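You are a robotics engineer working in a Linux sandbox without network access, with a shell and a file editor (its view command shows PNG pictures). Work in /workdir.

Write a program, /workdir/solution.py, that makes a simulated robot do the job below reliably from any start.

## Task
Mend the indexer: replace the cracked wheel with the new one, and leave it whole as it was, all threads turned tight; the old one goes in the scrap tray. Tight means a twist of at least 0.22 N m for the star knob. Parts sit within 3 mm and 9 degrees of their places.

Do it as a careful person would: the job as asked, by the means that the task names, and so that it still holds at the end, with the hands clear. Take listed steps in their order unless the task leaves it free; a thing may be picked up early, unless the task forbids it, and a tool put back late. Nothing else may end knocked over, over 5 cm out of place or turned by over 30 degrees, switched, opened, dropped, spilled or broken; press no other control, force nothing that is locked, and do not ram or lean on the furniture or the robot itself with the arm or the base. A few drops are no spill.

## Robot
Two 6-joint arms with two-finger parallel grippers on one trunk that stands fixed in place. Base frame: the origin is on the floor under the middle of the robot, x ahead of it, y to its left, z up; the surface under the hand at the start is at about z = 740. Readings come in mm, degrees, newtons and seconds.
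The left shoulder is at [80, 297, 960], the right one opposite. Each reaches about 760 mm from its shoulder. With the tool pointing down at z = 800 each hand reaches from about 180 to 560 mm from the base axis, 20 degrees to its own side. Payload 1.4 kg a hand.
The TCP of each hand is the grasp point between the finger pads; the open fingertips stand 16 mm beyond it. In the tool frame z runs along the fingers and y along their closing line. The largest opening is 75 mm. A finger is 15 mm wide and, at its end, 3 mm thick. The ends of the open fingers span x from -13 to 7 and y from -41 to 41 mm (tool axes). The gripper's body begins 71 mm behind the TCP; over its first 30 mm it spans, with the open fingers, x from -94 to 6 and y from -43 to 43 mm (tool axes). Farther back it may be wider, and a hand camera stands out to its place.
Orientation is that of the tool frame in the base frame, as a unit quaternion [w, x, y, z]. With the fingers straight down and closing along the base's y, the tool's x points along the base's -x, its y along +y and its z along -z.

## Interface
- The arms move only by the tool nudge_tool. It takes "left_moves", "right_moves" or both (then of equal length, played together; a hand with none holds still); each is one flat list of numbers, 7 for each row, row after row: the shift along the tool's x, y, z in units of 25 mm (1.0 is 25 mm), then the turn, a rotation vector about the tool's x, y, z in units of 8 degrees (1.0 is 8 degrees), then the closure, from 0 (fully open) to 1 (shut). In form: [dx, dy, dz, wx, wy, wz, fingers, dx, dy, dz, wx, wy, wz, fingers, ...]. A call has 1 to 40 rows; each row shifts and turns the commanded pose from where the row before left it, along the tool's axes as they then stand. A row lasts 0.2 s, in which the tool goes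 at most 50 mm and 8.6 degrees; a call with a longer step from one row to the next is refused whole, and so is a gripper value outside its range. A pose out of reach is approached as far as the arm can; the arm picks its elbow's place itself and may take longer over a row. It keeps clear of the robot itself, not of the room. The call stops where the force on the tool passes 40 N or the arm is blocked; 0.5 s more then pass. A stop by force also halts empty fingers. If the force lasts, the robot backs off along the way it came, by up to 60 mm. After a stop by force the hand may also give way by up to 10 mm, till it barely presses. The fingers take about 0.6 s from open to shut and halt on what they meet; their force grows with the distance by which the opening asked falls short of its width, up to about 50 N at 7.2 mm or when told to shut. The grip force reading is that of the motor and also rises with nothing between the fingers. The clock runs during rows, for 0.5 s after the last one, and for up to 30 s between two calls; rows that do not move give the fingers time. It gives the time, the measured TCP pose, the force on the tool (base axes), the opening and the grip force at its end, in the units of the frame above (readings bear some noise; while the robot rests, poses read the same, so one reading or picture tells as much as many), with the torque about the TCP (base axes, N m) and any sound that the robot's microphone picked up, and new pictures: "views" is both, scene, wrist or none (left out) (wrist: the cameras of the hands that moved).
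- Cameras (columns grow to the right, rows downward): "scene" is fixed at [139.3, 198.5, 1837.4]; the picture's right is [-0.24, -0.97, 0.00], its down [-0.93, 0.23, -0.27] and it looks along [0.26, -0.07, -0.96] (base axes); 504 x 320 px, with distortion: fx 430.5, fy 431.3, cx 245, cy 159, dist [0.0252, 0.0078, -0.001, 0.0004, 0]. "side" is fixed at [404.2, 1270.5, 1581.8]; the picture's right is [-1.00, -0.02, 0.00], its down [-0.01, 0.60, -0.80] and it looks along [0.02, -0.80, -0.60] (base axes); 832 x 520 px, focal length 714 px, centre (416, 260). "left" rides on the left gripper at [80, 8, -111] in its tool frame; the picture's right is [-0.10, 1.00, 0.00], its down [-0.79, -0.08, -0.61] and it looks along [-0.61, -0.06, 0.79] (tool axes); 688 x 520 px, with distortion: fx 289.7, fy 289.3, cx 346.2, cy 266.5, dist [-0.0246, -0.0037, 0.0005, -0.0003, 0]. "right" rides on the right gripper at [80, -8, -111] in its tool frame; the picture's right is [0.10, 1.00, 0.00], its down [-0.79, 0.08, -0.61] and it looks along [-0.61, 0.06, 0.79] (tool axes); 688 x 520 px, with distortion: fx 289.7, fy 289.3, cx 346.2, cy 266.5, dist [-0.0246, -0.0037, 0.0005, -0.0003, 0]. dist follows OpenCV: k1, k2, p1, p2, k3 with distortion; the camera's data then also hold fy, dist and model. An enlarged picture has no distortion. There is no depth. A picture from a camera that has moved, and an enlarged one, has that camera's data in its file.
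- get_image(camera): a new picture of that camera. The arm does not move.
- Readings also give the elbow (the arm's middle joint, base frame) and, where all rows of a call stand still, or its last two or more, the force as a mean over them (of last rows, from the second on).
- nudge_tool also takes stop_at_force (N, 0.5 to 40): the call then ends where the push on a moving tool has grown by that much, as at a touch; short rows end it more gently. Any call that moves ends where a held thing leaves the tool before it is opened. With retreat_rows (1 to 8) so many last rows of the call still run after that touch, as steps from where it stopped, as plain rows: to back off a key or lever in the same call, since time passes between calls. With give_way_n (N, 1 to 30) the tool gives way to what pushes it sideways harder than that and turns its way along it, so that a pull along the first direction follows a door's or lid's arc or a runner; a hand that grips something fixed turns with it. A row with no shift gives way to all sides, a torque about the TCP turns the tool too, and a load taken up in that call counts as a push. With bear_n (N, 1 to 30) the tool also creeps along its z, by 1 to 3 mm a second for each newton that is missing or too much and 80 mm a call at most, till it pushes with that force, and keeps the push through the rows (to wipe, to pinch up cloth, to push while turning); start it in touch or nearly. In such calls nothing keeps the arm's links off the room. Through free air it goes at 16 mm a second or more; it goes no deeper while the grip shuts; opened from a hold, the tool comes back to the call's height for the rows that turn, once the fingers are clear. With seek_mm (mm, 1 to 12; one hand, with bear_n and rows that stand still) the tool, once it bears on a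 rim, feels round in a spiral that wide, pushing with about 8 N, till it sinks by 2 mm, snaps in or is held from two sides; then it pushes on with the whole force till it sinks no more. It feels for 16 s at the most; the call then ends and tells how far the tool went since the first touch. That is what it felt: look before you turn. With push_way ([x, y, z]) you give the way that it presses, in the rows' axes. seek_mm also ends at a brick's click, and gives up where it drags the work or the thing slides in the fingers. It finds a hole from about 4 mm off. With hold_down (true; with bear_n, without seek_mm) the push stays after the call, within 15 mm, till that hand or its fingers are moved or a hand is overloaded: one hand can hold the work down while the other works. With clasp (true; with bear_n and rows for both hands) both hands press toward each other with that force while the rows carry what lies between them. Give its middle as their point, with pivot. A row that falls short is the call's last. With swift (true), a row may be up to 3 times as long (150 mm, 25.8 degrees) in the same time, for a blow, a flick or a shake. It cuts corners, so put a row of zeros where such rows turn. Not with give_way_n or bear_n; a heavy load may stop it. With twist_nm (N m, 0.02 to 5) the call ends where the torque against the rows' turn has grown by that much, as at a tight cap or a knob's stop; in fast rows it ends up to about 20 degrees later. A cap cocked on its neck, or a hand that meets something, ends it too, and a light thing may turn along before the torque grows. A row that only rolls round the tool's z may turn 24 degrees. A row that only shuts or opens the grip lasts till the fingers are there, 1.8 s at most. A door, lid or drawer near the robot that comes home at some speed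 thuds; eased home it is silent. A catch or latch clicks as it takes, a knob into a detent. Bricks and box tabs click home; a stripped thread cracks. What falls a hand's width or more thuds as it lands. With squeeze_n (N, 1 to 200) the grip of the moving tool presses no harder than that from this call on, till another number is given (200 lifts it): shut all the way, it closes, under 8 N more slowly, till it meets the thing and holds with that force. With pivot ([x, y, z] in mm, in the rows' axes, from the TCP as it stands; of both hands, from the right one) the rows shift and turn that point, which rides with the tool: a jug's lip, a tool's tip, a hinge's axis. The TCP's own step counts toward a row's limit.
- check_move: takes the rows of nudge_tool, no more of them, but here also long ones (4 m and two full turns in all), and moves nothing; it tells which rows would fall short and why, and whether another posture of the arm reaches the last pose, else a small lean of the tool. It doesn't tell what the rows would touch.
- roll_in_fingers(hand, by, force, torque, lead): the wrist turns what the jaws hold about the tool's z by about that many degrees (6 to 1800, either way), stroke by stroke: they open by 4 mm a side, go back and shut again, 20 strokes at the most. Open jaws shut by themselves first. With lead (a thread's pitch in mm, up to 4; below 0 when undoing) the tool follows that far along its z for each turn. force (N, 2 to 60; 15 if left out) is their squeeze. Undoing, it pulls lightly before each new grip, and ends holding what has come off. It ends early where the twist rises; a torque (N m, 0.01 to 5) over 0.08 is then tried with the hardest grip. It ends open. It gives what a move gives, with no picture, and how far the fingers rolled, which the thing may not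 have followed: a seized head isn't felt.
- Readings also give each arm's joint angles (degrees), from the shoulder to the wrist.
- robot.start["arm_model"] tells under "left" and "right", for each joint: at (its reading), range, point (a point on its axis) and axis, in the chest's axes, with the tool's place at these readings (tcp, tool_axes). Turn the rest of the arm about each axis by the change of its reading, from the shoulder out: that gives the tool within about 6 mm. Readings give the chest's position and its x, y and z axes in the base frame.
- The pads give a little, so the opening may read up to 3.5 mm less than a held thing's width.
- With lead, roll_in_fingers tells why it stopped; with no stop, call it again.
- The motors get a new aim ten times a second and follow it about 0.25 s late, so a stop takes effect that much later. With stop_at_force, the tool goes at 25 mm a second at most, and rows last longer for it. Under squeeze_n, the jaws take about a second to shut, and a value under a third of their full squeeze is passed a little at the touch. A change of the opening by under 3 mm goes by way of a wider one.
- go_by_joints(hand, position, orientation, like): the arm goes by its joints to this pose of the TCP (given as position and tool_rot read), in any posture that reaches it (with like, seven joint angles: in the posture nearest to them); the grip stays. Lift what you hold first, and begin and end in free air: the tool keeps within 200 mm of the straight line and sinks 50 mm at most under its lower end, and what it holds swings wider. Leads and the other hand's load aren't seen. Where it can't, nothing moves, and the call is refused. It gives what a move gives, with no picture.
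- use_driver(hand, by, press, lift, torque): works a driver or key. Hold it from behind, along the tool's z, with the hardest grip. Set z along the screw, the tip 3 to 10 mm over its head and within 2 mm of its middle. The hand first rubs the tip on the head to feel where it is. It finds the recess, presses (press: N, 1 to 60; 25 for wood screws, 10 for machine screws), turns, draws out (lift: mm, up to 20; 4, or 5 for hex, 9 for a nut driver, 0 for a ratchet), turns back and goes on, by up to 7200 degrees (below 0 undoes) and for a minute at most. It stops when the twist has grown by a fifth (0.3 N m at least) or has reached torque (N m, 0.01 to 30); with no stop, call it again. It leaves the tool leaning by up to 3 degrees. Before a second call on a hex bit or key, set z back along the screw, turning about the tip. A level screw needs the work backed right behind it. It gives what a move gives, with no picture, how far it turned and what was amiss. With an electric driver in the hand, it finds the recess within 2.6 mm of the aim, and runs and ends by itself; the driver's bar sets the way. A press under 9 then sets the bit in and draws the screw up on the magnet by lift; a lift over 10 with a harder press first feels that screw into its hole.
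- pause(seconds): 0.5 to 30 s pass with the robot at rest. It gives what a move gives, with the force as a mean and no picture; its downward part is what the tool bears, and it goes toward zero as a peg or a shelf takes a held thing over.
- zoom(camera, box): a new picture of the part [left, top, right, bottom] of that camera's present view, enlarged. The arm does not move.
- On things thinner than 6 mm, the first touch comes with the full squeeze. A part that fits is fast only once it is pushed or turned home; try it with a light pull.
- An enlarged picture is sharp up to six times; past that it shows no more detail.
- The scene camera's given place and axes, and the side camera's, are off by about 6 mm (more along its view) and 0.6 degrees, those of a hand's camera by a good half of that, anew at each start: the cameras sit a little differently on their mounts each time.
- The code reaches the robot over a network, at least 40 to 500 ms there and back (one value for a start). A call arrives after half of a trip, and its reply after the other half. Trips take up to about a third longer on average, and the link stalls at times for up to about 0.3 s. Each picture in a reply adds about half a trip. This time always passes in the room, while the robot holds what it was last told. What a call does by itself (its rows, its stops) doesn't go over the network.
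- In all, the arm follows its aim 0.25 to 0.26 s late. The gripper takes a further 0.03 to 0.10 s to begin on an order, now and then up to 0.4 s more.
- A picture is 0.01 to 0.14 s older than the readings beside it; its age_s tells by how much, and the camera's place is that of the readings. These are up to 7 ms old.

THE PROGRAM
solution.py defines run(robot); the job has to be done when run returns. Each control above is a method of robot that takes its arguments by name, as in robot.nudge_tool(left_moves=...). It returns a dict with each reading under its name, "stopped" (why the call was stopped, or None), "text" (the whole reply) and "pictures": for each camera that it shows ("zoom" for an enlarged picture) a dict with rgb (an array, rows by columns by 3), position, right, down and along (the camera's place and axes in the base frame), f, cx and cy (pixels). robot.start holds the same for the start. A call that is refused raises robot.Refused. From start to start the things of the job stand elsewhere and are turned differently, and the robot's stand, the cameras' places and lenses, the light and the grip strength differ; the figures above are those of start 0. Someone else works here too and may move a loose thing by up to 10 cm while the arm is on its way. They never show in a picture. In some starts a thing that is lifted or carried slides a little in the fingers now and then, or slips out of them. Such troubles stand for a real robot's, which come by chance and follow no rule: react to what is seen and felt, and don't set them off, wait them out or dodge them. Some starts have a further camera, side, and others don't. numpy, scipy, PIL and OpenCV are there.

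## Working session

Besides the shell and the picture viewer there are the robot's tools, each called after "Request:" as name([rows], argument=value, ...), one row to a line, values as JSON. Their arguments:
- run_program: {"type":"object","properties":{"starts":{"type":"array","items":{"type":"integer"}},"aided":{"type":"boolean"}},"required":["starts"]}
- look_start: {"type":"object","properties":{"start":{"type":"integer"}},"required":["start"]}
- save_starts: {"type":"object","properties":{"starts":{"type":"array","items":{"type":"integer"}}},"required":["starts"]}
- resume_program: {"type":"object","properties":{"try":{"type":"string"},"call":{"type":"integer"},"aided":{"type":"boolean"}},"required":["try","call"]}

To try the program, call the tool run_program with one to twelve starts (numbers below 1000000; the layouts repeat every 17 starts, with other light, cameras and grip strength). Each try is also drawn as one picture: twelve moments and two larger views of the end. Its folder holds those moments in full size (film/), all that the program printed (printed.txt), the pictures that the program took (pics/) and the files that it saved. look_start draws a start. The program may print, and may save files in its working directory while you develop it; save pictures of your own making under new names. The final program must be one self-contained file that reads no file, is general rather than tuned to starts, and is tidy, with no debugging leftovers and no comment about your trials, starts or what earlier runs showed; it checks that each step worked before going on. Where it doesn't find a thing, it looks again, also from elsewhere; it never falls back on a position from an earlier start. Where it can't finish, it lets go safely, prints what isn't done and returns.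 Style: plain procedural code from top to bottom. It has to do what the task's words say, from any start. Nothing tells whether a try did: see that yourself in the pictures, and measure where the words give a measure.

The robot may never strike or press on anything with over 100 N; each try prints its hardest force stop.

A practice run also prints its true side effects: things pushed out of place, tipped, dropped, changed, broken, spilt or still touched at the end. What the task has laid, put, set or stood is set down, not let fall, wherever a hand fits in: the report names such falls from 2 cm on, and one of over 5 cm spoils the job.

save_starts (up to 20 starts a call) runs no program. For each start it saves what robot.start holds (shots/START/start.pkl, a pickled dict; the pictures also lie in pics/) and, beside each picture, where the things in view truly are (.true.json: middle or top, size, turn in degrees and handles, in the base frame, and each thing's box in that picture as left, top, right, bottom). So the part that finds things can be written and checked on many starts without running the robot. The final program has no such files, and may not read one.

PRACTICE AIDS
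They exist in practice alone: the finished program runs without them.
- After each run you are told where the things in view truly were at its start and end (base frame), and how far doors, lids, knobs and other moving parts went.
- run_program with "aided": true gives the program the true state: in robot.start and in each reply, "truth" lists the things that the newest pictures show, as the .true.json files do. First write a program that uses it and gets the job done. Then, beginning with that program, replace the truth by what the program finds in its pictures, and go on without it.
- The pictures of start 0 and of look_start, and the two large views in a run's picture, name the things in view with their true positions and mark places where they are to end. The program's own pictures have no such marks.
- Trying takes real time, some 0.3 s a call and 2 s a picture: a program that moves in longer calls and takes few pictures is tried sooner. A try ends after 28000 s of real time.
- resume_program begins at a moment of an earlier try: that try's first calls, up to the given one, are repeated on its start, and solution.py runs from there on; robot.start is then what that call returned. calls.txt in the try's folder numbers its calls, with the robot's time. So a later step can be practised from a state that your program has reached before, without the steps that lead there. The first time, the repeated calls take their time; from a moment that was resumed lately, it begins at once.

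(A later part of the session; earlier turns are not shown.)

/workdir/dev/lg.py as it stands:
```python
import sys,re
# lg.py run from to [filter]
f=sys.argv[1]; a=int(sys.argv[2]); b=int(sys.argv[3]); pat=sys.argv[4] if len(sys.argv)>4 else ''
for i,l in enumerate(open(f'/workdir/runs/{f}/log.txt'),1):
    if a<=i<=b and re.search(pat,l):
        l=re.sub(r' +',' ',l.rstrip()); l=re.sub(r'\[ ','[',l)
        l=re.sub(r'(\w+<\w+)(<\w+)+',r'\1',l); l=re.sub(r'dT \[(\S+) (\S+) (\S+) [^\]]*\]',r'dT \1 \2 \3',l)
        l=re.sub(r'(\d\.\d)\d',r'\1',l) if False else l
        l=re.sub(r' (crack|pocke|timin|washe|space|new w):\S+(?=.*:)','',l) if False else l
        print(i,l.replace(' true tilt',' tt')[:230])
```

```bash
cd /workdir; python3 dev/lg.py 019_start45 305 400 | sed -E 's/ (crack|washe|pocke|timin):[0-9.]+\/[0-9]+//g' | cut -c1-200
```

```text
305  fit63 look<check_load dT 0.08 -0.59 0.26 new w:0.95/325 index:0.91/193 [427.34 139.64 840.15 -179.46 0.07] in [-0.23 -0.12 23.43] ERR [-0.3 0. 0.7] 0.0 tt 0
306 c338 t=522.9 l move<slide_down [427.4 140.1 814.1] yaw -135 lean 0.3 F [-0.7, 0.1, 4.3] Tz 0.02 gap 32.8
307  fit64 look<check_load dT 0.32 -0.54 -0.16 new w:0.87/274 index:0.77/199 [427.48 139.54 790.55 -179.33 0.17] in [-0.29 -0.15 23.43] ERR [-0.1 -0. 0.1] 0.2 tt 0
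308 c341 t=524.4 l let_go<put_on [428.2 139.9 814.5] yaw -135 lean 0.3 F [-2.8, 0.6, 0.4] Tz -0.01 gap 32.8
309 c342 t=525.4 l set_gap<let_go [428.5 139.9 814.8] yaw -135 lean 0.3 F [0.0, -0.2, -1.3] Tz 0.01 gap 51.8
310 c343 t=526.9 l move<put_on [431.8 137.7 838.7] yaw -135 lean 1.3 F [-0.8, -0.1, -2.9] Tz -0.01 gap 51.8
311  fit65 look<put_on dT -0.48 -0.11 -0.91 new w:0.91/327 index:0.85/274 [427.65 139.56 790.71 -179.35 0.11] ERR [0. -0. 1.2] 0.1 tt 0
312 STATE 8 call 345
313 ===== putting on the spacer cpu 72
314 c346 t=530.0 l move<rise [432.1 136.8 915.3] yaw -135 lean 1.1 F [1.2, 0.2, -2.5] Tz -0.01 gap 51.8
315 c347 t=532.8 l travel<go_over [463.2 369.4 913.7] yaw -90 lean 0.1 F [-6.1, -0.8, -1.0] Tz -0.03 gap 51.8
316 c348 t=533.6 l set_gap<pick [462.2 369.2 912.9] yaw -90 lean 0.2 F [-6.8, -0.4, -1.6] Tz -0.06 gap 46.8
317 c349 t=535.8 l move<pick [462.8 369. 798.7] yaw -90 lean 0.2 F [0.9, 0.3, 2.4] Tz 0.04 gap 46.8
318  fit66 look<look_for dT 0.5 -0.02 0.53 space:0.92/144 [463.34 368.5 740.08 -165.12 0.05] ERR [-1.2 1.5 0.1] 0.0 tt 0
319 c352 t=537.8 l move<pick [464.5 368.4 777.8] yaw -90 lean 0.1 F [0.1, 0.1, 1.8] Tz -0.05 gap 46.8
320 c353 t=539.2 l move<pick [463.2 368.6 762.6] yaw -90 lean 0.1 F [0.4, 0.8, 2.7] Tz 0.03 gap 46.8
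321  fit67 look<look_for dT -0.4 0.48 -0.14 space:0.92/143 [463.4 368.42 740.19 -165.12 0.36] ERR [-1.1 1.4 0.2] 0.0 tt 0
322 c356 t=540.8 l move<settle [463.1 368. 757.8] yaw -90 lean 0.1 F [-1.0, 1.0, 2.4] Tz 0.02 gap 46.8
323 c357 t=542.4 l set_gap<grasp [463.3 367.9 757. ] yaw -90 lean 0.1 F [2.8, 0.2, 3.9] Tz 0.02 gap 27.6
324 c358 t=547.1 l move<rise [464.8 368.5 915.2] yaw -90 lean 0.6 F [0.0, -0.3, -2.7] Tz 0.07 gap 27.6
325  fit68 look<check_load dT -0. -0.01 -0. space:0.92/108 [464.88 367.95 898.46 -165.03 0.9 ] in [-0.6 -0.14 16.68] ERR [-0.7 0.9 1.5] 0.0 tt 0
326 c361 t=550.4 l travel<go_over [425.2 141.3 913.5] yaw -90 lean 0.6 F [-6.4, 3.4, -1.9] Tz -0.04 gap 27.6
327  fit69 look<check_load dT 0.24 0.77 0.42 space:0.87/103 index:0.90/258 new w:0.86/250 [425.28 141.35 897.27 -164.96 0.14] in [-0.57 -0.13 16.67] ERR [-0.3 -0.3 0.3] 0.0 tt 0
328 c364 t=552.6 l move<settle [428.4 141.2 893.5] yaw -90 lean 0.6 F [-0.2, -0.6, 2.3] Tz -0.01 gap 27.6
329 c365 t=553.7 l move<settle [427.9 140.4 894.6] yaw -90 lean 0.6 F [4.1, -1.8, -0.9] Tz 0.0 gap 27.6
330  fit70 look<check_load dT -0.07 0.41 -0.73 space:0.83/99 index:0.91/256 new w:0.89/260 [427.65 140.04 877.14 -164.82 0.36] in [-0.6 -0.13 16.71] ERR [0. 0.4 1.1] 0.0 tt 0
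331 c368 t=556.8 l move<slide_down [427.7 141.2 880.2] yaw -90 lean 0.6 F [0.3, -0.4, 2.0] Tz 0.0 gap 27.6
332  fit71 look<check_load dT -0.33 -0.32 0.2 space:0.77/92 index:0.83/226 new w:0.89/263 [427.22 140.07 863.69 -164.85 0.43] in [-0.65 -0.15 16.75] ERR [0.6 -0.6 0.7] 0.0 tt 0
333 c371 t=560.1 l move<slide_down [427.4 141.4 856.1] yaw -90 lean 0.7 F [-0.2, -0.3, 1.4] Tz 0.0 gap 27.6
334  fit72 look<check_load dT -0.24 -0.43 0.48 space:0.87/90 index:0.89/225 new w:0.89/255 [427.13 140.18 839.89 -164.83 0.21] in [-0.58 -0.11 16.67] ERR [0.5 -0.4 -0.1] 0.0 tt 0
335 c374 t=563.4 l move<slide_down [427. 140.4 825.8] yaw -90 lean 0.8 F [0.9, -1.8, 6.1] Tz -0.01 gap 27.6
336  fit73 look<check_load dT 0.23 0.71 0. space:0.86/81 index:0.83/185 new w:0.90/244 [427.11 140.52 809.29 -164.8 0.38] in [-0.36 -0.09 16.48] ERR [-0.5 -0.1 0.3] 0.0 tt 0
337 c377 t=565.1 l let_go<put_on [427.8 141.9 826.8] yaw -90 lean 0.6 F [0.3, -0.4, 1.1] Tz -0.03 gap 27.6
338 c378 t=566.1 l set_gap<let_go [427.6 141.7 827. ] yaw -90 lean 0.6 F [0.6, 0.5, -0.4] Tz 0.0 gap 47.5
339 c379 t=567.6 l move<put_on [430.3 141.1 851. ] yaw -90 lean 0.8 F [0.3, -0.4, -2.3] Tz 0.02 gap 47.5
340  fit74 look<put_on dT -0.31 -1.08 -0.85 space:0.91/120 index:0.79/171 new w:0.87/266 [427.32 141.12 810.5 -164.64 0.62] ERR [-0.3 0.4 1.5] 0.0 tt 0
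341 TROUBLE the spacer is not on its seat
342 c382 t=570.0 l move<rise [431.3 139.4 916. ] yaw -90 lean 1.1 F [-0.3, -0.1, -3.5] Tz 0.0 gap 47.5
343 c383 t=571.3 l travel<go_over [426.6 141.9 913.8] yaw -90 lean 0.3 F [2.7, -1.6, 2.0] Tz -0.01 gap 47.5
344 c384 t=572.2 l set_gap<pick [425.6 142.6 912.7] yaw -89 lean 0.4 F [3.3, -1.8, 1.7] Tz -0.04 gap 47.5
345 c385 t=573.6 l move<pick [426.3 141.9 864.1] yaw -89 lean 0.7 F [-0.1, -0.1, 2.1] Tz -0.02 gap 47.5
346  fit75 look<look_for dT 0.74 0.5 0.55 space:0.94/124 index:0.89/200 new w:0.88/286 [427.26 140.7 809.97 -164.64 0.66] ERR [-0.4 0. 1. ] 0.0 tt 0
347 c388 t=575.7 l move<pick [426.6 141.7 847. ] yaw -89 lean 0.2 F [0.4, 0.1, 2.0] Tz 0.02 gap 47.5
348 c389 t=577.1 l move<pick [427.6 141.1 832.8] yaw -89 lean 0.1 F [0.5, 0.4, 1.7] Tz -0.03 gap 47.5
349  fit76 look<look_for dT 0.22 0.77 -0.13 space:0.87/115 index:0.90/188 new w:0.86/238 [427.2 140.65 809.6 -164.64 0.77] ERR [-0.4 -0. 0.6] 0.0 tt 0
350 c392 t=579.0 l move<settle [425.9 141.5 826.7] yaw -90 lean 0.2 F [0.3, 0.1, 2.1] Tz 0.0 gap 47.5
351 c393 t=580.0 l move<settle [428.1 140.5 825.2] yaw -90 lean 0.1 F [-4.2, 3.0, 1.2] Tz -0.02 gap 47.5
352 c394 t=581.1 l move<settle [427.1 141.2 826.5] yaw -90 lean 0.1 F [5.4, -2.8, -1.3] Tz -0.01 gap 47.5
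353 c395 t=582.7 l set_gap<grasp [427.6 141.2 826.6] yaw -90 lean 0.2 F [6.0, -3.4, -0.5] Tz -0.03 gap 27.2
354 c396 t=587.1 l move<pull_off [427.8 141.4 895.1] yaw -90 lean 0.2 F [-0.8, 0.1, -3.3] Tz -0.02 gap 27.2
355 c397 t=588.5 l move<rise [428.2 141.4 914.2] yaw -90 lean 0.2 F [0.2, 0.4, -3.0] Tz -0.04 gap 27.2
356  fit77 look<check_load dT -0.73 -0.52 -0.7 space:0.90/104 index:0.92/267 new w:0.88/261 [427.35 139.59 897.64 -164.72 0.33] in [-1.29 -0.13 15.87] ERR [-0.3 -0.1 0.6] 0.0 tt 0
357 c400 t=590.5 l travel<go_over [427. 142. 913.9] yaw -90 lean 0.5 F [-3.2, 0.3, -2.6] Tz 0.03 gap 27.2
358  fit78 look<check_load dT -0.25 -0.76 0.36 space:0.90/103 index:0.78/225 new w:0.86/249 [426.54 139.78 898.41 -165.03 0.28] in [-1.31 -0.11 15.87] ERR [-0.1 1.2 0.4] 0.0 tt 0
359 c403 t=592.8 l move<settle [427.3 140.1 895.9] yaw -90 lean 0.3 F [-0.4, 0.1, 2.0] Tz -0.03 gap 27.2
360 c404 t=593.8 l move<settle [428.8 139.6 895.9] yaw -90 lean 0.4 F [2.2, -2.1, 1.0] Tz -0.05 gap 27.2
361  fit79 look<check_load dT -0.28 -0.57 0.26 space:0.87/100 index:0.87/239 new w:0.87/251 [428.49 137.66 880.28 -165.09 0.38] in [-1.3 -0.11 15.85] ERR [-0.2 0.1 0.3] 0.0 tt 1
362 c407 t=595.6 l move<settle [428.1 139.9 894. ] yaw -90 lean 0.5 F [3.1, -1.6, 1.6] Tz 0.02 gap 27.2
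363 c408 t=596.7 l move<settle [427.7 140.3 893.6] yaw -90 lean 0.4 F [-5.3, 2.6, -0.8] Tz -0.03 gap 27.2
364  fit80 look<check_load dT 0.32 -0.53 0.35 space:0.88/101 index:0.90/257 new w:0.87/250 [427.93 138.26 878.08 -165.05 0.32] in [-1.34 -0.13 15.92] ERR [0.3 -0.3 0.1] 0.0 tt 0
365 c411 t=599.6 l move<slide_down [427.2 140.9 878.8] yaw -90 lean 0.3 F [-0.2, -1.4, 2.8] Tz 0.0 gap 27.2
366  fit81 look<check_load dT -0.7 -0.38 -0.01 space:0.83/95 index:0.87/236 new w:0.87/257 [426.21 139.11 862.79 -165.1 0.45] in [-1.42 -0.13 16.01] ERR [-0.4 -0.5 -0.2] 0.0 tt 0
367 c414 t=602.8 l move<slide_down [427.5 140.9 854.6] yaw -90 lean 0.4 F [-0.3, -0.7, 2.2] Tz 0.03 gap 27.2
368  fit82 look<check_load dT 0.34 0.55 -0.12 space:0.89/90 index:0.85/212 new w:0.87/248 [427.7 140.09 838.58 -164.83 0.06] in [-1.33 -0.1 15.92] ERR [0.1 -0.5 0.6] 0.0 tt 0
369 c417 t=606.2 l move<slide_down [427.5 140.8 824.8] yaw -90 lean 0.3 F [0.9, -0.3, 4.9] Tz -0.03 gap 27.2
370  fit83 look<check_load dT 0.01 0.93 0.06 space:0.84/76 index:0.81/180 new w:0.90/235 [427.41 140.65 809.13 -164.78 0.51] in [-1.05 -0.08 15.74] ERR [-0.2 -0. 0.1] 0.0 tt 0
371 c420 t=607.8 l let_go<put_on [426.9 141.6 825.6] yaw -90 lean 0.3 F [-3.9, 2.1, 1.1] Tz -0.01 gap 27.2
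372 c421 t=608.9 l set_gap<let_go [427.2 141.6 825.8] yaw -90 lean 0.3 F [-0.2, 0.3, -0.4] Tz -0.01 gap 47.4
373 c422 t=610.3 l move<put_on [427.7 140.7 844.8] yaw -90 lean 0.3 F [-0.1, 0.0, -2.6] Tz -0.07 gap 47.4
374  fit84 look<put_on dT 0.61 0.71 -1.03 space:0.89/117 index:0.85/181 new w:0.89/258 [427.39 140.81 809.81 -164.87 0.66] ERR [-0.2 0.1 0.8] 0.0 tt 0
375 STATE 9 call 424
376 ===== putting on the pocket wheel cpu 82
377 c425 t=613.2 l move<rise [428.5 141.3 913.9] yaw -90 lean 0.2 F [0.1, 0.3, -3.4] Tz -0.03 gap 47.4
378 c426 t=616.5 l travel<go_over [335.2 433.5 917.4] yaw -75 lean 0.7 F [5.2, 0.9, 1.6] Tz 0.06 gap 47.4
379 c427 t=617.5 l set_gap<pick [335.6 433.6 917.1] yaw -75 lean 0.9 F [3.3, 1.7, -0.3] Tz 0.04 gap 52.4
380 c428 t=619.8 l move<pick [336.2 429.4 802.2] yaw -75 lean 0.7 F [-1.0, 0.7, 2.0] Tz -0.06 gap 52.4
381  fit85 look<look_for dT 0.65 -0.08 0.36 [336.81 429.92 739.84 -59.68 0.24] ERR [-2.2 0.1 0.3] -0.2 tt 0
382 c431 t=621.6 l move<pick [335.5 429.5 784.1] yaw -75 lean 0.0 F [-0.3, 1.5, 2.3] Tz -0.04 gap 52.4
383 c432 t=623.1 l move<pick [336.5 429.6 769.4] yaw -75 lean 0.2 F [-0.1, 0.7, 2.7] Tz 0.0 gap 52.4
384  fit86 look<look_for dT -0.26 -0.35 -0.22 [336.83 429.95 740.24 -59.66 0.71] ERR [-2.1 0. 0.7] -0.2 tt 0
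385 c435 t=624.6 l move<settle [337.8 430.1 765.7] yaw -75 lean 0.2 F [-3.7, -1.0, 2.0] Tz -0.03 gap 52.4
386 c436 t=626.3 l set_gap<grasp [338.5 430.4 765.5] yaw -75 lean 0.2 F [-3.1, -1.6, 2.6] Tz -0.03 gap 32.4
387 TROUBLE the pocket wheel slipped out of the left hand
388 c437 t=631.2 l move<rise [339. 429.6 914.6] yaw -75 lean 0.3 F [-0.6, 0.1, -0.5] Tz -0.01 gap 0.0 stopped in row 19 (left hand): the held thing left the tool; the commanded pose is now the measure
389 c438 t=632.4 l set_gap<recover [338.9 429.7 914.6] yaw -75 lean 0.3 F [-0.6, 0.3, -1.1] Tz -0.03 gap 50.3
390  sightings pocket wheel 742.0 1.33@[344. 435.] 0.14@[363. 385.] 0.13@[294. 418.]
391  fit87 look<sight dT 0.03 0.08 0.98 [345.44 434.16 739.04 19.22 0.02] ERR [-1.5 2.3 -0.5] -0.3 tt 0
392 c442 t=637.1 l travel<go_over [343.7 433.1 912.6] yaw -26 lean 0.4 F [-5.1, -2.8, -2.6] Tz -0.03 gap 50.3
393 c443 t=638.8 l set_gap<pick [344.1 432.6 912.8] yaw -26 lean 0.1 F [1.0, -0.4, 0.2] Tz 0.01 gap 52.3
394 c444 t=641.1 l move<pick [345.3 434.5 803.7] yaw -26 lean 0.1 F [-0.2, 0.4, 2.2] Tz 0.02 gap 52.3
395  fit88 look<look_for dT 0.26 -0.43 -0.62 [344.71 434.08 740.5 19.35 0.15] ERR [-2.2 2.2 1. ] -0.2 tt 0
396 c447 t=642.9 l move<pick [345.5 433.7 785.4] yaw -25 lean 0.3 F [0.8, 0.4, 1.7] Tz -0.07 gap 52.3
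397 c448 t=644.3 l move<pick [345.3 433.9 768.9] yaw -25 lean 0.2 F [0.0, 0.9, 2.8] Tz 0.0 gap 52.3
398  fit89 look<look_for dT -0.47 0.35 -0.16 [344.77 434.02 740.73 19.27 0.48] ERR [-2.2 2.1 1.2] -0.2 tt 0
399 c451 t=645.9 l move<settle [344.9 433.6 764.5] yaw -26 lean 0.2 F [-0.2, -0.2, 2.2] Tz -0.02 gap 52.3
400 c452 t=647.6 l set_gap<grasp [344.2 434.3 764. ] yaw -26 lean 0.3 F [0.6, 0.7, 2.9] Tz -0.03 gap 33.3
```

```bash
cd /workdir; grep -l "slipped" runs/*/log.txt; grep -h -A1 "TROUBLE.*slipped" runs/*/log.txt | cut -c1-220; ls runs/019_start44 | head -30; ls runs/019_start44/pics | tail -5; cat runs/019_start44/printed.txt; ls shots/10 shots/10/pics
```

```text
runs/016_start0/log.txt
runs/017_start34/log.txt
runs/017_start42/log.txt
runs/019_start44/log.txt
runs/019_start45/log.txt
TROUBLE the star knob slipped out of the left hand
c605 t=898.5 l move<swing<start_thread<put_on [422.4 184.5 881.7] yaw 92 lean 5.8 F [5.1, 3.3, 0.2] Tz -0.05 gap 6.7 
--
TROUBLE the star knob slipped out of the left hand
c96 t=171.1 l move<turn_knob [439.3 158.6 876.7] yaw -8 lean 3.6 F [-4.6, 1.5, 0.5] Tz 0.11 gap 32.0 
--
TROUBLE the star knob slipped out of the left hand
c55 t=134.8 l move<turn_knob<tighten [474.8  82.3 876.8] yaw -107 lean 5.0 F [-6.7, 4.5, -1.9] Tz -0.05 gap 0.0 stopped in row 18 (left hand): the held thing left the tool; the commanded pose is now the measured one
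--
TROUBLE the washer slipped out of the left hand
c135 t=246.4 l travel<go_over<park<take_off [371.4 247.9 926.2] yaw 25 lean 0.4 F [-2.2, 1.1, -0.8] Tz 0.04 gap 0.0 stopped in row 9 (left hand): the held thing left the tool; the commanded pose is now the measured one h
--
TROUBLE the pocket wheel slipped out of the left hand
c437 t=631.2 l move<rise<lift<pick [339.  429.6 914.6] yaw -75 lean 0.3 F [-0.6, 0.1, -0.5] Tz -0.01 gap 0.0 stopped in row 19 (left hand): the held thing left the tool; the commanded pose is now the measured one heard: 
calls.txt
film
film.png
fit001.jpg
fit001.pkl
fit002.jpg
fit002.pkl
fit003.jpg
fit003.pkl
fit004.jpg
fit004.pkl
fit005.jpg
fit005.pkl
fit006.jpg
fit006.pkl
fit007.jpg
fit007.pkl
fit008.jpg
fit008.pkl
fit009.jpg
fit009.pkl
fit010.jpg
fit010.pkl
fit011.jpg
fit011.pkl
fit012.jpg
fit012.pkl
fit013.jpg
fit013.pkl
fit014.jpg
165_left.png
166_zoom.json
166_zoom.png
167_left.json
167_left.png
Trouble: the washer slipped out of the left hand
Trouble: the left hand cannot get at the washer
Trouble: the left hand cannot get at the washer
Trouble: the left hand cannot get at the washer
Trouble: the left hand cannot get at the washer
FAILED taking off the washer
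shots/10:
pics
start.pkl

shots/10/pics:
000_left.json
000_left.png
000_left.true.json
000_right.json
000_right.png
000_right.true.json
000_scene.json
000_scene.png
000_scene.true.json
000_side.json
000_side.png
000_side.true.json
```

```bash
cd /workdir; python3 dev/lg.py 019_start44 120 150 | sed -E 's/ (crack|pocke|timin):[0-9.]+\/[0-9]+//g' | cut -c1-200; python3 dev/lg.py 019_start42 232 345 | sed -E 's/ (pocke|timin):[0-9.]+\/[0-9]+//g' | cut -c1-170
```

```text
120 c120 t=227.9 l set_gap<pick [456.8 162.3 916.2] yaw 6 lean 0.5 F [-8.9, 2.7, -2.7] Tz -0.06 gap 49.5
121 c121 t=229.0 l move<pick [456.7 164.1 908.6] yaw 7 lean 0.4 F [0.4, -0.7, 2.5] Tz 0.01 gap 49.5
122  fit22 look<look_for dT -0.05 0.17 0.95 washe:0.93/129 index:0.85/161 [458.51 163.27 850.63 -143.67 0.13] ERR [-0.2 -0. 0.6] 0.0 tt 0
123 c124 t=231.8 l move<pick [457.8 163.5 889.1] yaw 6 lean 0.1 F [-1.3, 0.6, 2.1] Tz 0.05 gap 49.5
124 c125 t=233.4 l move<pick [459.7 162.7 873.1] yaw 6 lean 0.1 F [-0.5, -0.1, 1.6] Tz -0.04 gap 49.5
125  fit23 look<look_for dT -0.49 0.73 -0.14 washe:0.93/127 index:0.86/119 [458.46 163.32 850.5 -143.67 0.12] ERR [-0.3 0. 0.5] 0.0 tt 0
126 c128 t=236.2 l move<settle [457.8 163.3 866.2] yaw 6 lean 0.3 F [9.3, -3.4, 0.8] Tz -0.01 gap 49.5
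127 c129 t=237.3 l move<settle [458.1 163.3 868.6] yaw 6 lean 0.0 F [-1.1, 1.6, -3.6] Tz -0.02 gap 49.5
128 c130 t=238.8 l set_gap<grasp [459.2 163.7 870.3] yaw 6 lean 0.3 F [-1.8, 1.4, 0.4] Tz 0.01 gap 31.1
129 c131 t=241.4 l move<pull_off [460.4 162.6 898.6] yaw 6 lean 0.7 F [-1.6, 0.8, -2.6] Tz -0.04 gap 31.1
130 c132 t=242.8 l move<rise [462.1 162.1 913.2] yaw 6 lean 1.2 F [-5.5, 2.0, -3.5] Tz 0.0 gap 31.1
131  fit24 look<check_load dT -0.22 0.58 -0.52 washe:0.83/96 index:0.81/149 [462.38 162.5 893.92 -143.58 1.09] in [-0.14 -0.04 18.77] ERR [0.6 0.3 -0.1] 0.0 tt 1
132 TROUBLE the washer slipped out of the left hand
133 c135 t=246.4 l travel<go_over [371.4 247.9 926.2] yaw 25 lean 0.4 F [-2.2, 1.1, -0.8] Tz 0.04 gap 0.0 stopped in row 9 (left hand): the held thing left the tool; the commanded pose is now the meas
134 c136 t=247.8 l set_gap<recover [373. 244.9 926.1] yaw 24 lean 0.2 F [-5.3, 1.7, -1.1] Tz 0.09 gap 49.6
135  sightings washer 742.0 1.44@[429. 206.] 0.45@[397. 323.] 0.16@[474. 109.]
136  sightings washer 848.0 0.35@[377. 210.] 0.16@[393. 209.] 0.13@[383. 132.]
137  sightings washer 784.0 1.13@[409. 208.] 0.17@[441. 129.] 0.11@[395. 200.]
138  sightings washer 753.0 1.44@[424. 206.] 0.16@[467. 113.] 0.13@[408. 196.]
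139  sightings washer 850.0 0.34@[375. 210.] 0.18@[391. 210.] 0.13@[382. 133.]
140  fit25 look<sight dT -0.34 0.02 -0.91 washe:0.85/123 [426.96 206.4 744.87 0. 0.02] ERR [-0.3 0.7 -9.1] 0.0 tt 180
141 TROUBLE the left hand cannot get at the washer
142 TROUBLE the left hand cannot get at the washer
143 TROUBLE the left hand cannot get at the washer
144 TROUBLE the left hand cannot get at the washer
145 STATE end call 139
232 c247 t=495.4 l travel<go_over [480.9 107. 916. ] yaw 86 lean 0.2 F [-6.8, 2.7, -1.9] Tz -0.08 gap 46.9
233 c248 t=497.2 l set_gap<pick [481.4 107.3 916.9] yaw 87 lean 0.4 F [3.2, -1.2, 1.5] Tz 0.01 gap 51.9
234 c249 t=499.1 l move<pick [480.3 106.6 855.1] yaw 86 lean 0.2 F [0.4, 0.3, 1.7] Tz 0.0 gap 51.9
235  fit45 look<look_for dT 1.21 0.2 1.56 crack:0.92/325 index:0.84/270 [480.4 106.5 790.64 -123.49 0.04] ERR [-0.1 -1.3 1.1] -0.0 tt 0
236 c252 t=502.9 l move<pick [480.9 106.1 836.1] yaw 87 lean 0.2 F [0.3, 0.9, 2.3] Tz -0.02 gap 51.9
237 c253 t=504.9 l move<pick [481.1 106.8 820.5] yaw 87 lean 0.1 F [0.2, 0.0, 2.7] Tz 0.05 gap 51.9
238  fit46 look<look_for dT -0.04 -0.04 -0.13 crack:0.93/307 index:0.86/254 [480.31 106.52 790.38 -123.29 0.16] ERR [-0.2 -1.3 0.9] 0.2 tt 0
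239 c256 t=508.0 l move<settle [480.3 106.3 815.6] yaw 87 lean 0.2 F [0.0, -0.2, 2.0] Tz 0.01 gap 51.9
240 c257 t=509.8 l set_gap<grasp [479.8 106.3 813.7] yaw 87 lean 0.2 F [1.7, 1.6, 4.5] Tz -0.05 gap 32.6
241 c258 t=516.3 l move<pull_off [478.3 107.7 893.8] yaw 87 lean 0.8 F [0.1, 0.6, -4.0] Tz -0.06 gap 32.6
242 c259 t=518.1 l move<rise [476.4 108.9 905.7] yaw 87 lean 1.5 F [-0.4, 1.1, -4.0] Tz -0.06 gap 32.6
243 c260 t=519.5 l move<rise [476.8 109.3 914.6] yaw 87 lean 1.5 F [-0.8, 0.8, -2.1] Tz -0.06 gap 32.6
244  fit47 look<check_load dT -0.14 -0.49 -0.05 crack:0.94/305 index:0.79/147 [476. 108.47 891.34 -123.11 1.58] in [0.41 0.05 23.19] ERR [-0.3 -0.4 0.8] -0.7 tt 1
245 c263 t=527.2 l travel<go_over [354.9 -26.5 917.4] yaw -45 lean 0.3 F [-2.1, 2.1, -0.6] Tz 0.06 gap 32.6
246 c265 t=530.9 l move<set_down [352. -24.2 784.1] yaw -46 lean 0.2 F [-1.1, -1.6, 1.0] Tz 0.03 gap 32.6
247  fit48 look<set_down dT 0. -0. 0.01 crack:0.95/307 [351.66 -23.81 761.13 104.46 0.09] in [0.49 0.02 22.99] ERR [-0.1 -3.4 5.6] -0.1 tt 1
248 c268 t=534.5 l move<set_down [351.8 -24.5 767.9] yaw -45 lean 0.5 F [1.7, -2.1, 5.6] Tz -0.11 gap 32.6
249 c269 t=536.1 l move<set_down [351.7 -24.5 767.4] yaw -45 lean 0.5 F [0.3, -2.0, 4.7] Tz 0.04 gap 32.6
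250 c270 t=537.3 l let_go<set_down [350.8 -24.2 768.5] yaw -45 lean 0.6 F [-4.1, 3.7, 0.6] Tz -0.01 gap 32.6
251 c271 t=538.6 l set_gap<let_go [350.8 -24.5 768.6] yaw -45 lean 0.5 F [-2.6, 2.7, 0.3] Tz 0.01 gap 51.7
252 c272 t=540.6 l move<set_down [349.9 -22.8 798.9] yaw -45 lean 1.1 F [0.3, 0.1, -2.7] Tz -0.02 gap 51.7
253  fit49 look<set_down dT -0.84 1.17 -2.37 crack:0.96/380 [349.39 -22.35 743.45 105.11 0.15] ERR [-1.4 -1.9 3.9] -0.4 tt 0
254 c275 t=544.7 l move<rise [350.8 -21.2 915.7] yaw -45 lean 1.2 F [-0.3, 1.5, -2.6] Tz -0.03 gap 51.7
255 c276 t=549.4 l travel<go_over [311.1 394.7 967.4] yaw 20 lean 0.6 F [4.1, 1.5, 2.2] Tz 0.08 gap 51.7
256 c277 t=553.3 r travel<go_over [324.4 -42. 966.5] yaw 44 lean 0.7 F [-5.8, -5.9, -2.7] Tz -0.01 gap 74.9
257 c278 t=554.5 r set_gap<wake [324.4 -42. 966.9] yaw 44 lean 0.5 F [-4.4, -5.2, -3.5] Tz 0.01 gap 74.9
258  fit50 calibrate_camera<wake dT 0. 0. 0. finge:1.00/72 [324.4 -42. 966.9 -135.95 179.49] in [0. 0. 0.]
259  fit51 lock_on<wake dT -5.2 14.57 0.42 index:0.81/121 [480.52 106.82 740. -123.45 0. ] ERR [-0.5 -3.2 0.5] 0.5 tt 0
260  fit52 lock_on<wake dT 3.58 3.77 4.43 index:0.81/120 [480.52 106.82 740. -123.45 0. ] ERR [-0.5 -3.2 0.5] 0.5 tt 0
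261 c281 t=560.8 r travel<go_over [349.2 -24. 913.4] yaw 45 lean 0.8 F [-5.8, -5.5, -1.4] Tz -0.05 gap 74.9
262 c282 t=562.3 r set_gap<pick [349.9 -23. 913.2] yaw 45 lean 0.5 F [-4.4, -3.6, -0.7] Tz -0.05 gap 51.9
263 c283 t=564.9 r move<pick [350.7 -20.1 811.2] yaw 45 lean 0.5 F [-1.8, -0.7, 2.1] Tz -0.04 gap 51.9
264  fit53 look<look_for dT 0. 0.71 1.65 crack:0.89/355 [349.74 -19.13 742.47 104.74 0.05] ERR [-1. 1.3 3. ] -0.8 tt 0
265 c286 t=568.3 r move<pick [349.6 -18.6 787.7] yaw 45 lean 0.4 F [-1.2, 0.2, 2.6] Tz 0.03 gap 51.9
266 c287 t=570.2 r move<pick [350.8 -18. 773.2] yaw 45 lean 0.2 F [0.1, 1.3, 2.5] Tz 0.0 gap 51.9
267  fit54 look<look_for dT -0.41 -0.51 -0.11 crack:0.93/358 [349.79 -19.04 742.34 104.7 0.23] ERR [-0.9 1.4 2.8] -0.9 tt 0
268 c290 t=573.1 r move<settle [349.8 -18.8 767.1] yaw 45 lean 0.1 F [-0.3, -0.8, 2.6] Tz 0.0 gap 51.9
269 c291 t=575.0 r set_gap<grasp [349.6 -19. 766.6] yaw 45 lean 0.1 F [-1.9, -1.2, 3.4] Tz 0.0 gap 32.5
270 c292 t=579.7 r move<rise [350. -20.6 907. ] yaw 45 lean 0.8 F [-1.0, 0.5, -3.8] Tz -0.03 gap 32.5
271  fit55 look<check_load dT -0. 0. 0. crack:0.95/312 [349.56 -20.71 882.72 104.71 0.61] in [0.03 0.26 24.29] ERR [-1.1 -0.2 3.2] -0.8 tt 1
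272 c295 t=586.2 r travel<go_over [503.5 -128.6 916.8] yaw -59 lean 0.3 F [-11.3, -3.3, -3.2] Tz 0.01 gap 32.5
273  sightings scrap tray 742.0 0.24@[548. -134.] 0.10@[509. -19.] 0.08@[854. -57.]
274 c297 t=591.5 r travel<go_over [455. -146.3 934.8] yaw 21 lean 0.9 F [10.0, 3.4, 1.4] Tz -0.05 gap 32.5
275  sightings scrap tray 742.0 0.10@[537. -190.] 0.04@[488. 56.] 0.03@[450. 269.]
276 c299 t=596.6 r travel<go_over [484.1 -133.4 938.1] yaw 96 lean 0.1 F [9.9, 4.1, 1.6] Tz -0.06 gap 32.5
277  sightings scrap tray 742.0 0.76@[550. -138.] 0.13@[545. -259.] 0.07@[217. -231.]
278 c301 t=605.2 r travel<go_over [524. -146. 917.4] yaw -74 lean 0.7 F [-10.5, -2.0, -3.6] Tz 0.02 gap 32.5
279  sightings scrap tray 742.0 0.50@[546. -135.] 0.11@[508. -20.] 0.07@[219. -309.]
280 c303 t=610.8 r travel<go_over [465.3 -167.4 938.4] yaw 18 lean 0.5 F [9.6, 2.2, 1.4] Tz -0.03 gap 32.5
281  sightings scrap tray 742.0 0.07@[493. -189.] 0.05@[471. 74.] 0.03@[493. -47.]
282 c305 t=615.8 r travel<go_over [490. -157.4 939. ] yaw 93 lean 0.5 F [8.7, 3.8, 1.8] Tz -0.04 gap 32.5
283  sightings scrap tray 742.0 0.74@[551. -140.] 0.13@[589. -255.] 0.08@[813. 67.]
284 TROUBLE the right hand cannot reach [496. -156. 924.]
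285 c307 t=620.2 r travel<go_over [367.3 -52. 914.2] yaw 45 lean 0.3 F [7.5, 4.4, 0.1] Tz 0.05 gap 32.5
286 c309 t=624.0 r move<set_down [366.6 -50.9 785.3] yaw 45 lean 0.6 F [-0.1, -0.3, 2.4] Tz -0.05 gap 32.5
287  fit56 look<set_down dT -0. -0. 0. crack:0.92/302 [366.25 -51.01 761.06 104.76 0.39] in [0.1 0.23 24.27] ERR [-2.7 1.3 1.6] -0.8 tt 0
288 c312 t=627.8 r move<set_down [368.3 -51.7 766.3] yaw 46 lean 0.1 F [0.1, 0.5, 2.2] Tz -0.04 gap 32.5
289 c313 t=629.2 r move<set_down [367.8 -50.6 766.1] yaw 46 lean 0.1 F [-0.3, -0.6, 4.7] Tz 0.1 gap 32.5
290 c314 t=630.4 r let_go<set_down [367.6 -50.3 766.6] yaw 46 lean 0.1 F [-1.2, -0.7, -0.2] Tz -0.02 gap 32.5
291 c315 t=631.8 r set_gap<let_go [367.4 -50.1 766.8] yaw 46 lean 0.1 F [0.3, -0.1, -0.5] Tz 0.02 gap 51.5
292 c316 t=633.8 r move<set_down [368.6 -49.6 803.3] yaw 46 lean 0.8 F [-0.2, -0.9, -3.2] Tz 0.02 gap 51.5
293  fit57 look<set_down dT -0.55 -0.51 -2.17 crack:0.93/369 [366.68 -51.23 741.03 105.62 0.02] ERR [-3.4 1.1 1.5] 0.1 tt 0
294 c319 t=638.8 l travel<go_over [312.5 392.2 961.9] yaw 21 lean 0.5 F [-2.2, 0.3, -0.2] Tz -0.04 gap 51.7
295 c320 t=643.1 r move<rise [368.8 -50.2 913. ] yaw 46 lean 0.5 F [-1.0, -1.2, -2.8] Tz 0.03 gap 51.5
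296 c321 t=644.5 r travel<go_over [367.6 -51.1 915.3] yaw 46 lean 0.3 F [4.2, 2.9, -0.1] Tz 0.02 gap 51.5
297 c322 t=645.7 r set_gap<pick [367.5 -51.1 915.4] yaw 46 lean 0.3 F [4.1, 3.1, -0.5] Tz 0.03 gap 51.5
298 c323 t=648.3 r move<pick [363.9 -52.7 805.8] yaw 46 lean 0.2 F [0.1, 0.2, 1.9] Tz -0.01 gap 51.5
299  fit58 look<look_for dT 0.15 0.05 -0.56 crack:0.05/18 [365.56 -51.5 741.76 103.15 0.02] ERR [-18.5 79.8 2.3] -2.4 tt 0
300  fit59 look<look_for dT 0.21 0.18 0.09 crack:0.13/53 [365.94 -60.13 740.88 122.93 0.01] ERR [-18.2 71.2 1.4] 17.4 tt 0
301 TROUBLE the cracked wheel is not where it was
302 c326 t=652.7 r move<rise [366.2 -52.5 913.7] yaw 46 lean 0.1 F [-0.3, -1.0, -3.3] Tz 0.05 gap 51.5
303 c327 t=654.1 l travel<go_over [312.5 391.7 964.5] yaw 20 lean 0.0 F [-0.4, 0.8, -2.6] Tz 0.03 gap 51.7
304  sightings cracked wheel 742.0 1.20@[383. -130.] 0.18@[355. -182.] 0.14@[487. 40.]
305  sightings cracked wheel 848.0 0.12@[435. -5.] 0.08@[392. 28.] 0.04@[466. 38.]
306  sightings cracked wheel 790.0 0.09@[485. 16.] 0.08@[496. 71.] 0.07@[397. 54.]
307  sightings cracked wheel 784.0 0.10@[489. 21.] 0.08@[402. 61.] 0.08@[501. 73.]
308  sightings cracked wheel 753.0 0.14@[480. 33.] 0.12@[414. 80.] 0.07@[522. 101.]
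309  fit60 look<sight dT -0.01 0.04 0.87 crack:0.90/380 [382.65 -129.97 740.13 15.59 0.05] ERR [-2.1 1.2 0.6] 0.0 tt 0
310 c331 t=661.8 l travel<go_over [313.9 392.4 964.7] yaw 20 lean 0.1 F [-4.6, -1.0, -2.4] Tz 0.0 gap 51.7
311 c332 t=665.7 r travel<go_over [382.1 -129.5 915.9] yaw 46 lean 0.3 F [4.9, 4.6, 0.7] Tz -0.04 gap 51.5
312 c333 t=666.8 r set_gap<pick [382.5 -129.4 915.9] yaw 46 lean 0.2 F [5.6, 4.1, 0.6] Tz -0.03 gap 51.5
313 c334 t=669.5 r move<pick [382. -129.3 802.3] yaw 46 lean 0.2 F [-1.0, 1.0, 1.8] Tz 0.01 gap 51.5
314  fit61 look<look_for dT 0.3 0.11 0.29 crack:0.92/371 [382.16 -130.28 739.48 15.44 0.02] ERR [-2.6 0.9 -0. ] -0.1 tt 0
315 c337 t=672.7 r move<pick [380.8 -130.6 783.5] yaw 46 lean 0.0 F [0.4, 0.0, 2.2] Tz -0.02 gap 51.5
316 c338 t=674.5 r move<pick [382.7 -129.4 769.6] yaw 46 lean 0.1 F [-0.2, 0.5, 2.7] Tz -0.02 gap 51.5
317  fit62 look<look_for dT -0.04 0.05 0. crack:0.92/359 [382.16 -130.29 739.51 15.4 0.11] ERR [-2.6 0.9 0. ] -0.2 tt 0
318 c341 t=677.3 r move<settle [382. -130.2 764. ] yaw 45 lean 0.1 F [0.4, 0.9, 2.3] Tz 0.01 gap 51.5
319 c342 t=679.2 r set_gap<grasp [382.3 -130.2 763.7] yaw 45 lean 0.1 F [1.5, 1.1, 3.6] Tz 0.04 gap 32.8
320 c343 t=684.1 r move<rise [382.8 -130. 913.5] yaw 46 lean 0.0 F [0.4, 0.7, -4.0] Tz 0.0 gap 32.8
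321  fit63 look<check_load dT 0.01 0.01 -0.02 crack:0.92/306 [382.41 -130.05 889. 15.62 0.37] in [0.28 0.28 24.47] ERR [-1.3 1.1 0.5] 0.1 tt 0
322 c346 t=691.4 r travel<go_over [521.6 -151.6 911.9] yaw -75 lean 0.5 F [-11.3, -1.9, -4.2] Tz 0.07 gap 32.8
323  sightings scrap tray 742.0 0.53@[549. -140.] 0.14@[511. -25.] 0.08@[222. -310.]
324 c348 t=697.1 r travel<go_over [463.6 -168.8 940.4] yaw 18 lean 0.3 F [9.8, 2.2, 0.8] Tz -0.05 gap 32.8
325  sightings scrap tray 742.0 0.06@[491. -190.] 0.05@[470. 72.] 0.03@[491. -48.]
326 c350 t=702.1 r travel<go_over [492.9 -158.5 940.1] yaw 93 lean 0.2 F [-1.8, -1.0, -1.0] Tz -0.05 gap 32.8
327  sightings scrap tray 742.0 0.69@[548. -142.] 0.14@[586. -256.] 0.07@[810. 66.]
328 TROUBLE the right hand cannot reach [498. -157. 925.]
329 c352 t=706.6 r travel<go_over [364.5 -42.1 913.1] yaw 45 lean 0.4 F [6.8, 4.9, 1.4] Tz 0.04 gap 32.8
330 c354 t=710.3 r move<set_down [361.7 -44.7 782. ] yaw 45 lean 0.5 F [-0.8, 1.0, 1.9] Tz -0.04 gap 32.8
331  fit64 look<set_down dT -0. -0. 0.01 crack:0.95/316 [361.14 -44.78 757.58 14.72 0.79] in [0.34 0.22 24.4 ] ERR [-2.7 1.6 1.1] -0.8 tt 0
332 c357 t=713.9 r move<set_down [365.4 -43.3 766.5] yaw 45 lean 0.5 F [0.5, 0.3, 1.9] Tz -0.06 gap 32.8
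333 c358 t=715.2 r move<set_down [365.1 -43.4 764.6] yaw 45 lean 0.5 F [0.3, 1.4, 4.4] Tz -0.03 gap 32.8
334 c359 t=716.8 r move<set_down [365. -43.3 764.3] yaw 45 lean 0.5 F [0.8, 1.3, 6.2] Tz 0.0 gap 32.8
335 c360 t=718.0 r let_go<set_down [365.4 -43. 765.4] yaw 45 lean 0.6 F [0.6, 0.9, -0.5] Tz 0.01 gap 32.8
336 c361 t=719.4 r set_gap<let_go [365.7 -43.1 765.6] yaw 45 lean 0.6 F [1.9, 2.2, -0.9] Tz -0.02 gap 51.7
337 c362 t=721.3 r move<set_down [369. -40.2 804.8] yaw 45 lean 1.6 F [-1.6, -0.2, -2.7] Tz 0.01 gap 51.7
338  fit65 look<set_down dT -0.47 -0.36 -1.14 crack:0.93/375 [364.9 -43.47 740.6 14.85 0.01] ERR [-2.1 0.8 1.1] -0.7 tt 0
339 c365 t=726.3 l travel<go_over [317.3 393.1 966.4] yaw 20 lean 0.4 F [4.0, 1.4, 1.8] Tz 0.01 gap 51.7
340 c366 t=730.6 r move<rise [370. -40.4 914.9] yaw 45 lean 2.0 F [0.4, 0.0, -2.7] Tz 0.02 gap 51.7
341 c367 t=732.0 r travel<go_over [365.4 -44.2 913.1] yaw 45 lean 0.2 F [-6.9, -5.6, -2.4] Tz 0.0 gap 51.7
342 c368 t=733.2 r set_gap<pick [365. -44.7 913. ] yaw 45 lean 0.5 F [-5.9, -4.9, -2.0] Tz 0.01 gap 51.7
343 c369 t=735.8 r move<pick [362.1 -45. 803.8] yaw 45 lean 0.8 F [0.9, -0.2, 2.0] Tz 0.07 gap 51.7
344  fit66 look<look_for dT 0.68 0.31 0.71 crack:0.93/373 [364.2 -43.23 740.02 14.96 0.03] ERR [-2.8 1.1 0.5] -0.6 tt 0
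345 c372 t=738.8 r move<pick [364.1 -44.3 783.9] yaw 45 lean 0.0 F [0.8, 1.0, 1.3] Tz 0.01 gap 51.7
```

View /workdir/runs/019_start44/fit025.jpg

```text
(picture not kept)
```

View /workdir/runs/019_start44/fit022.jpg

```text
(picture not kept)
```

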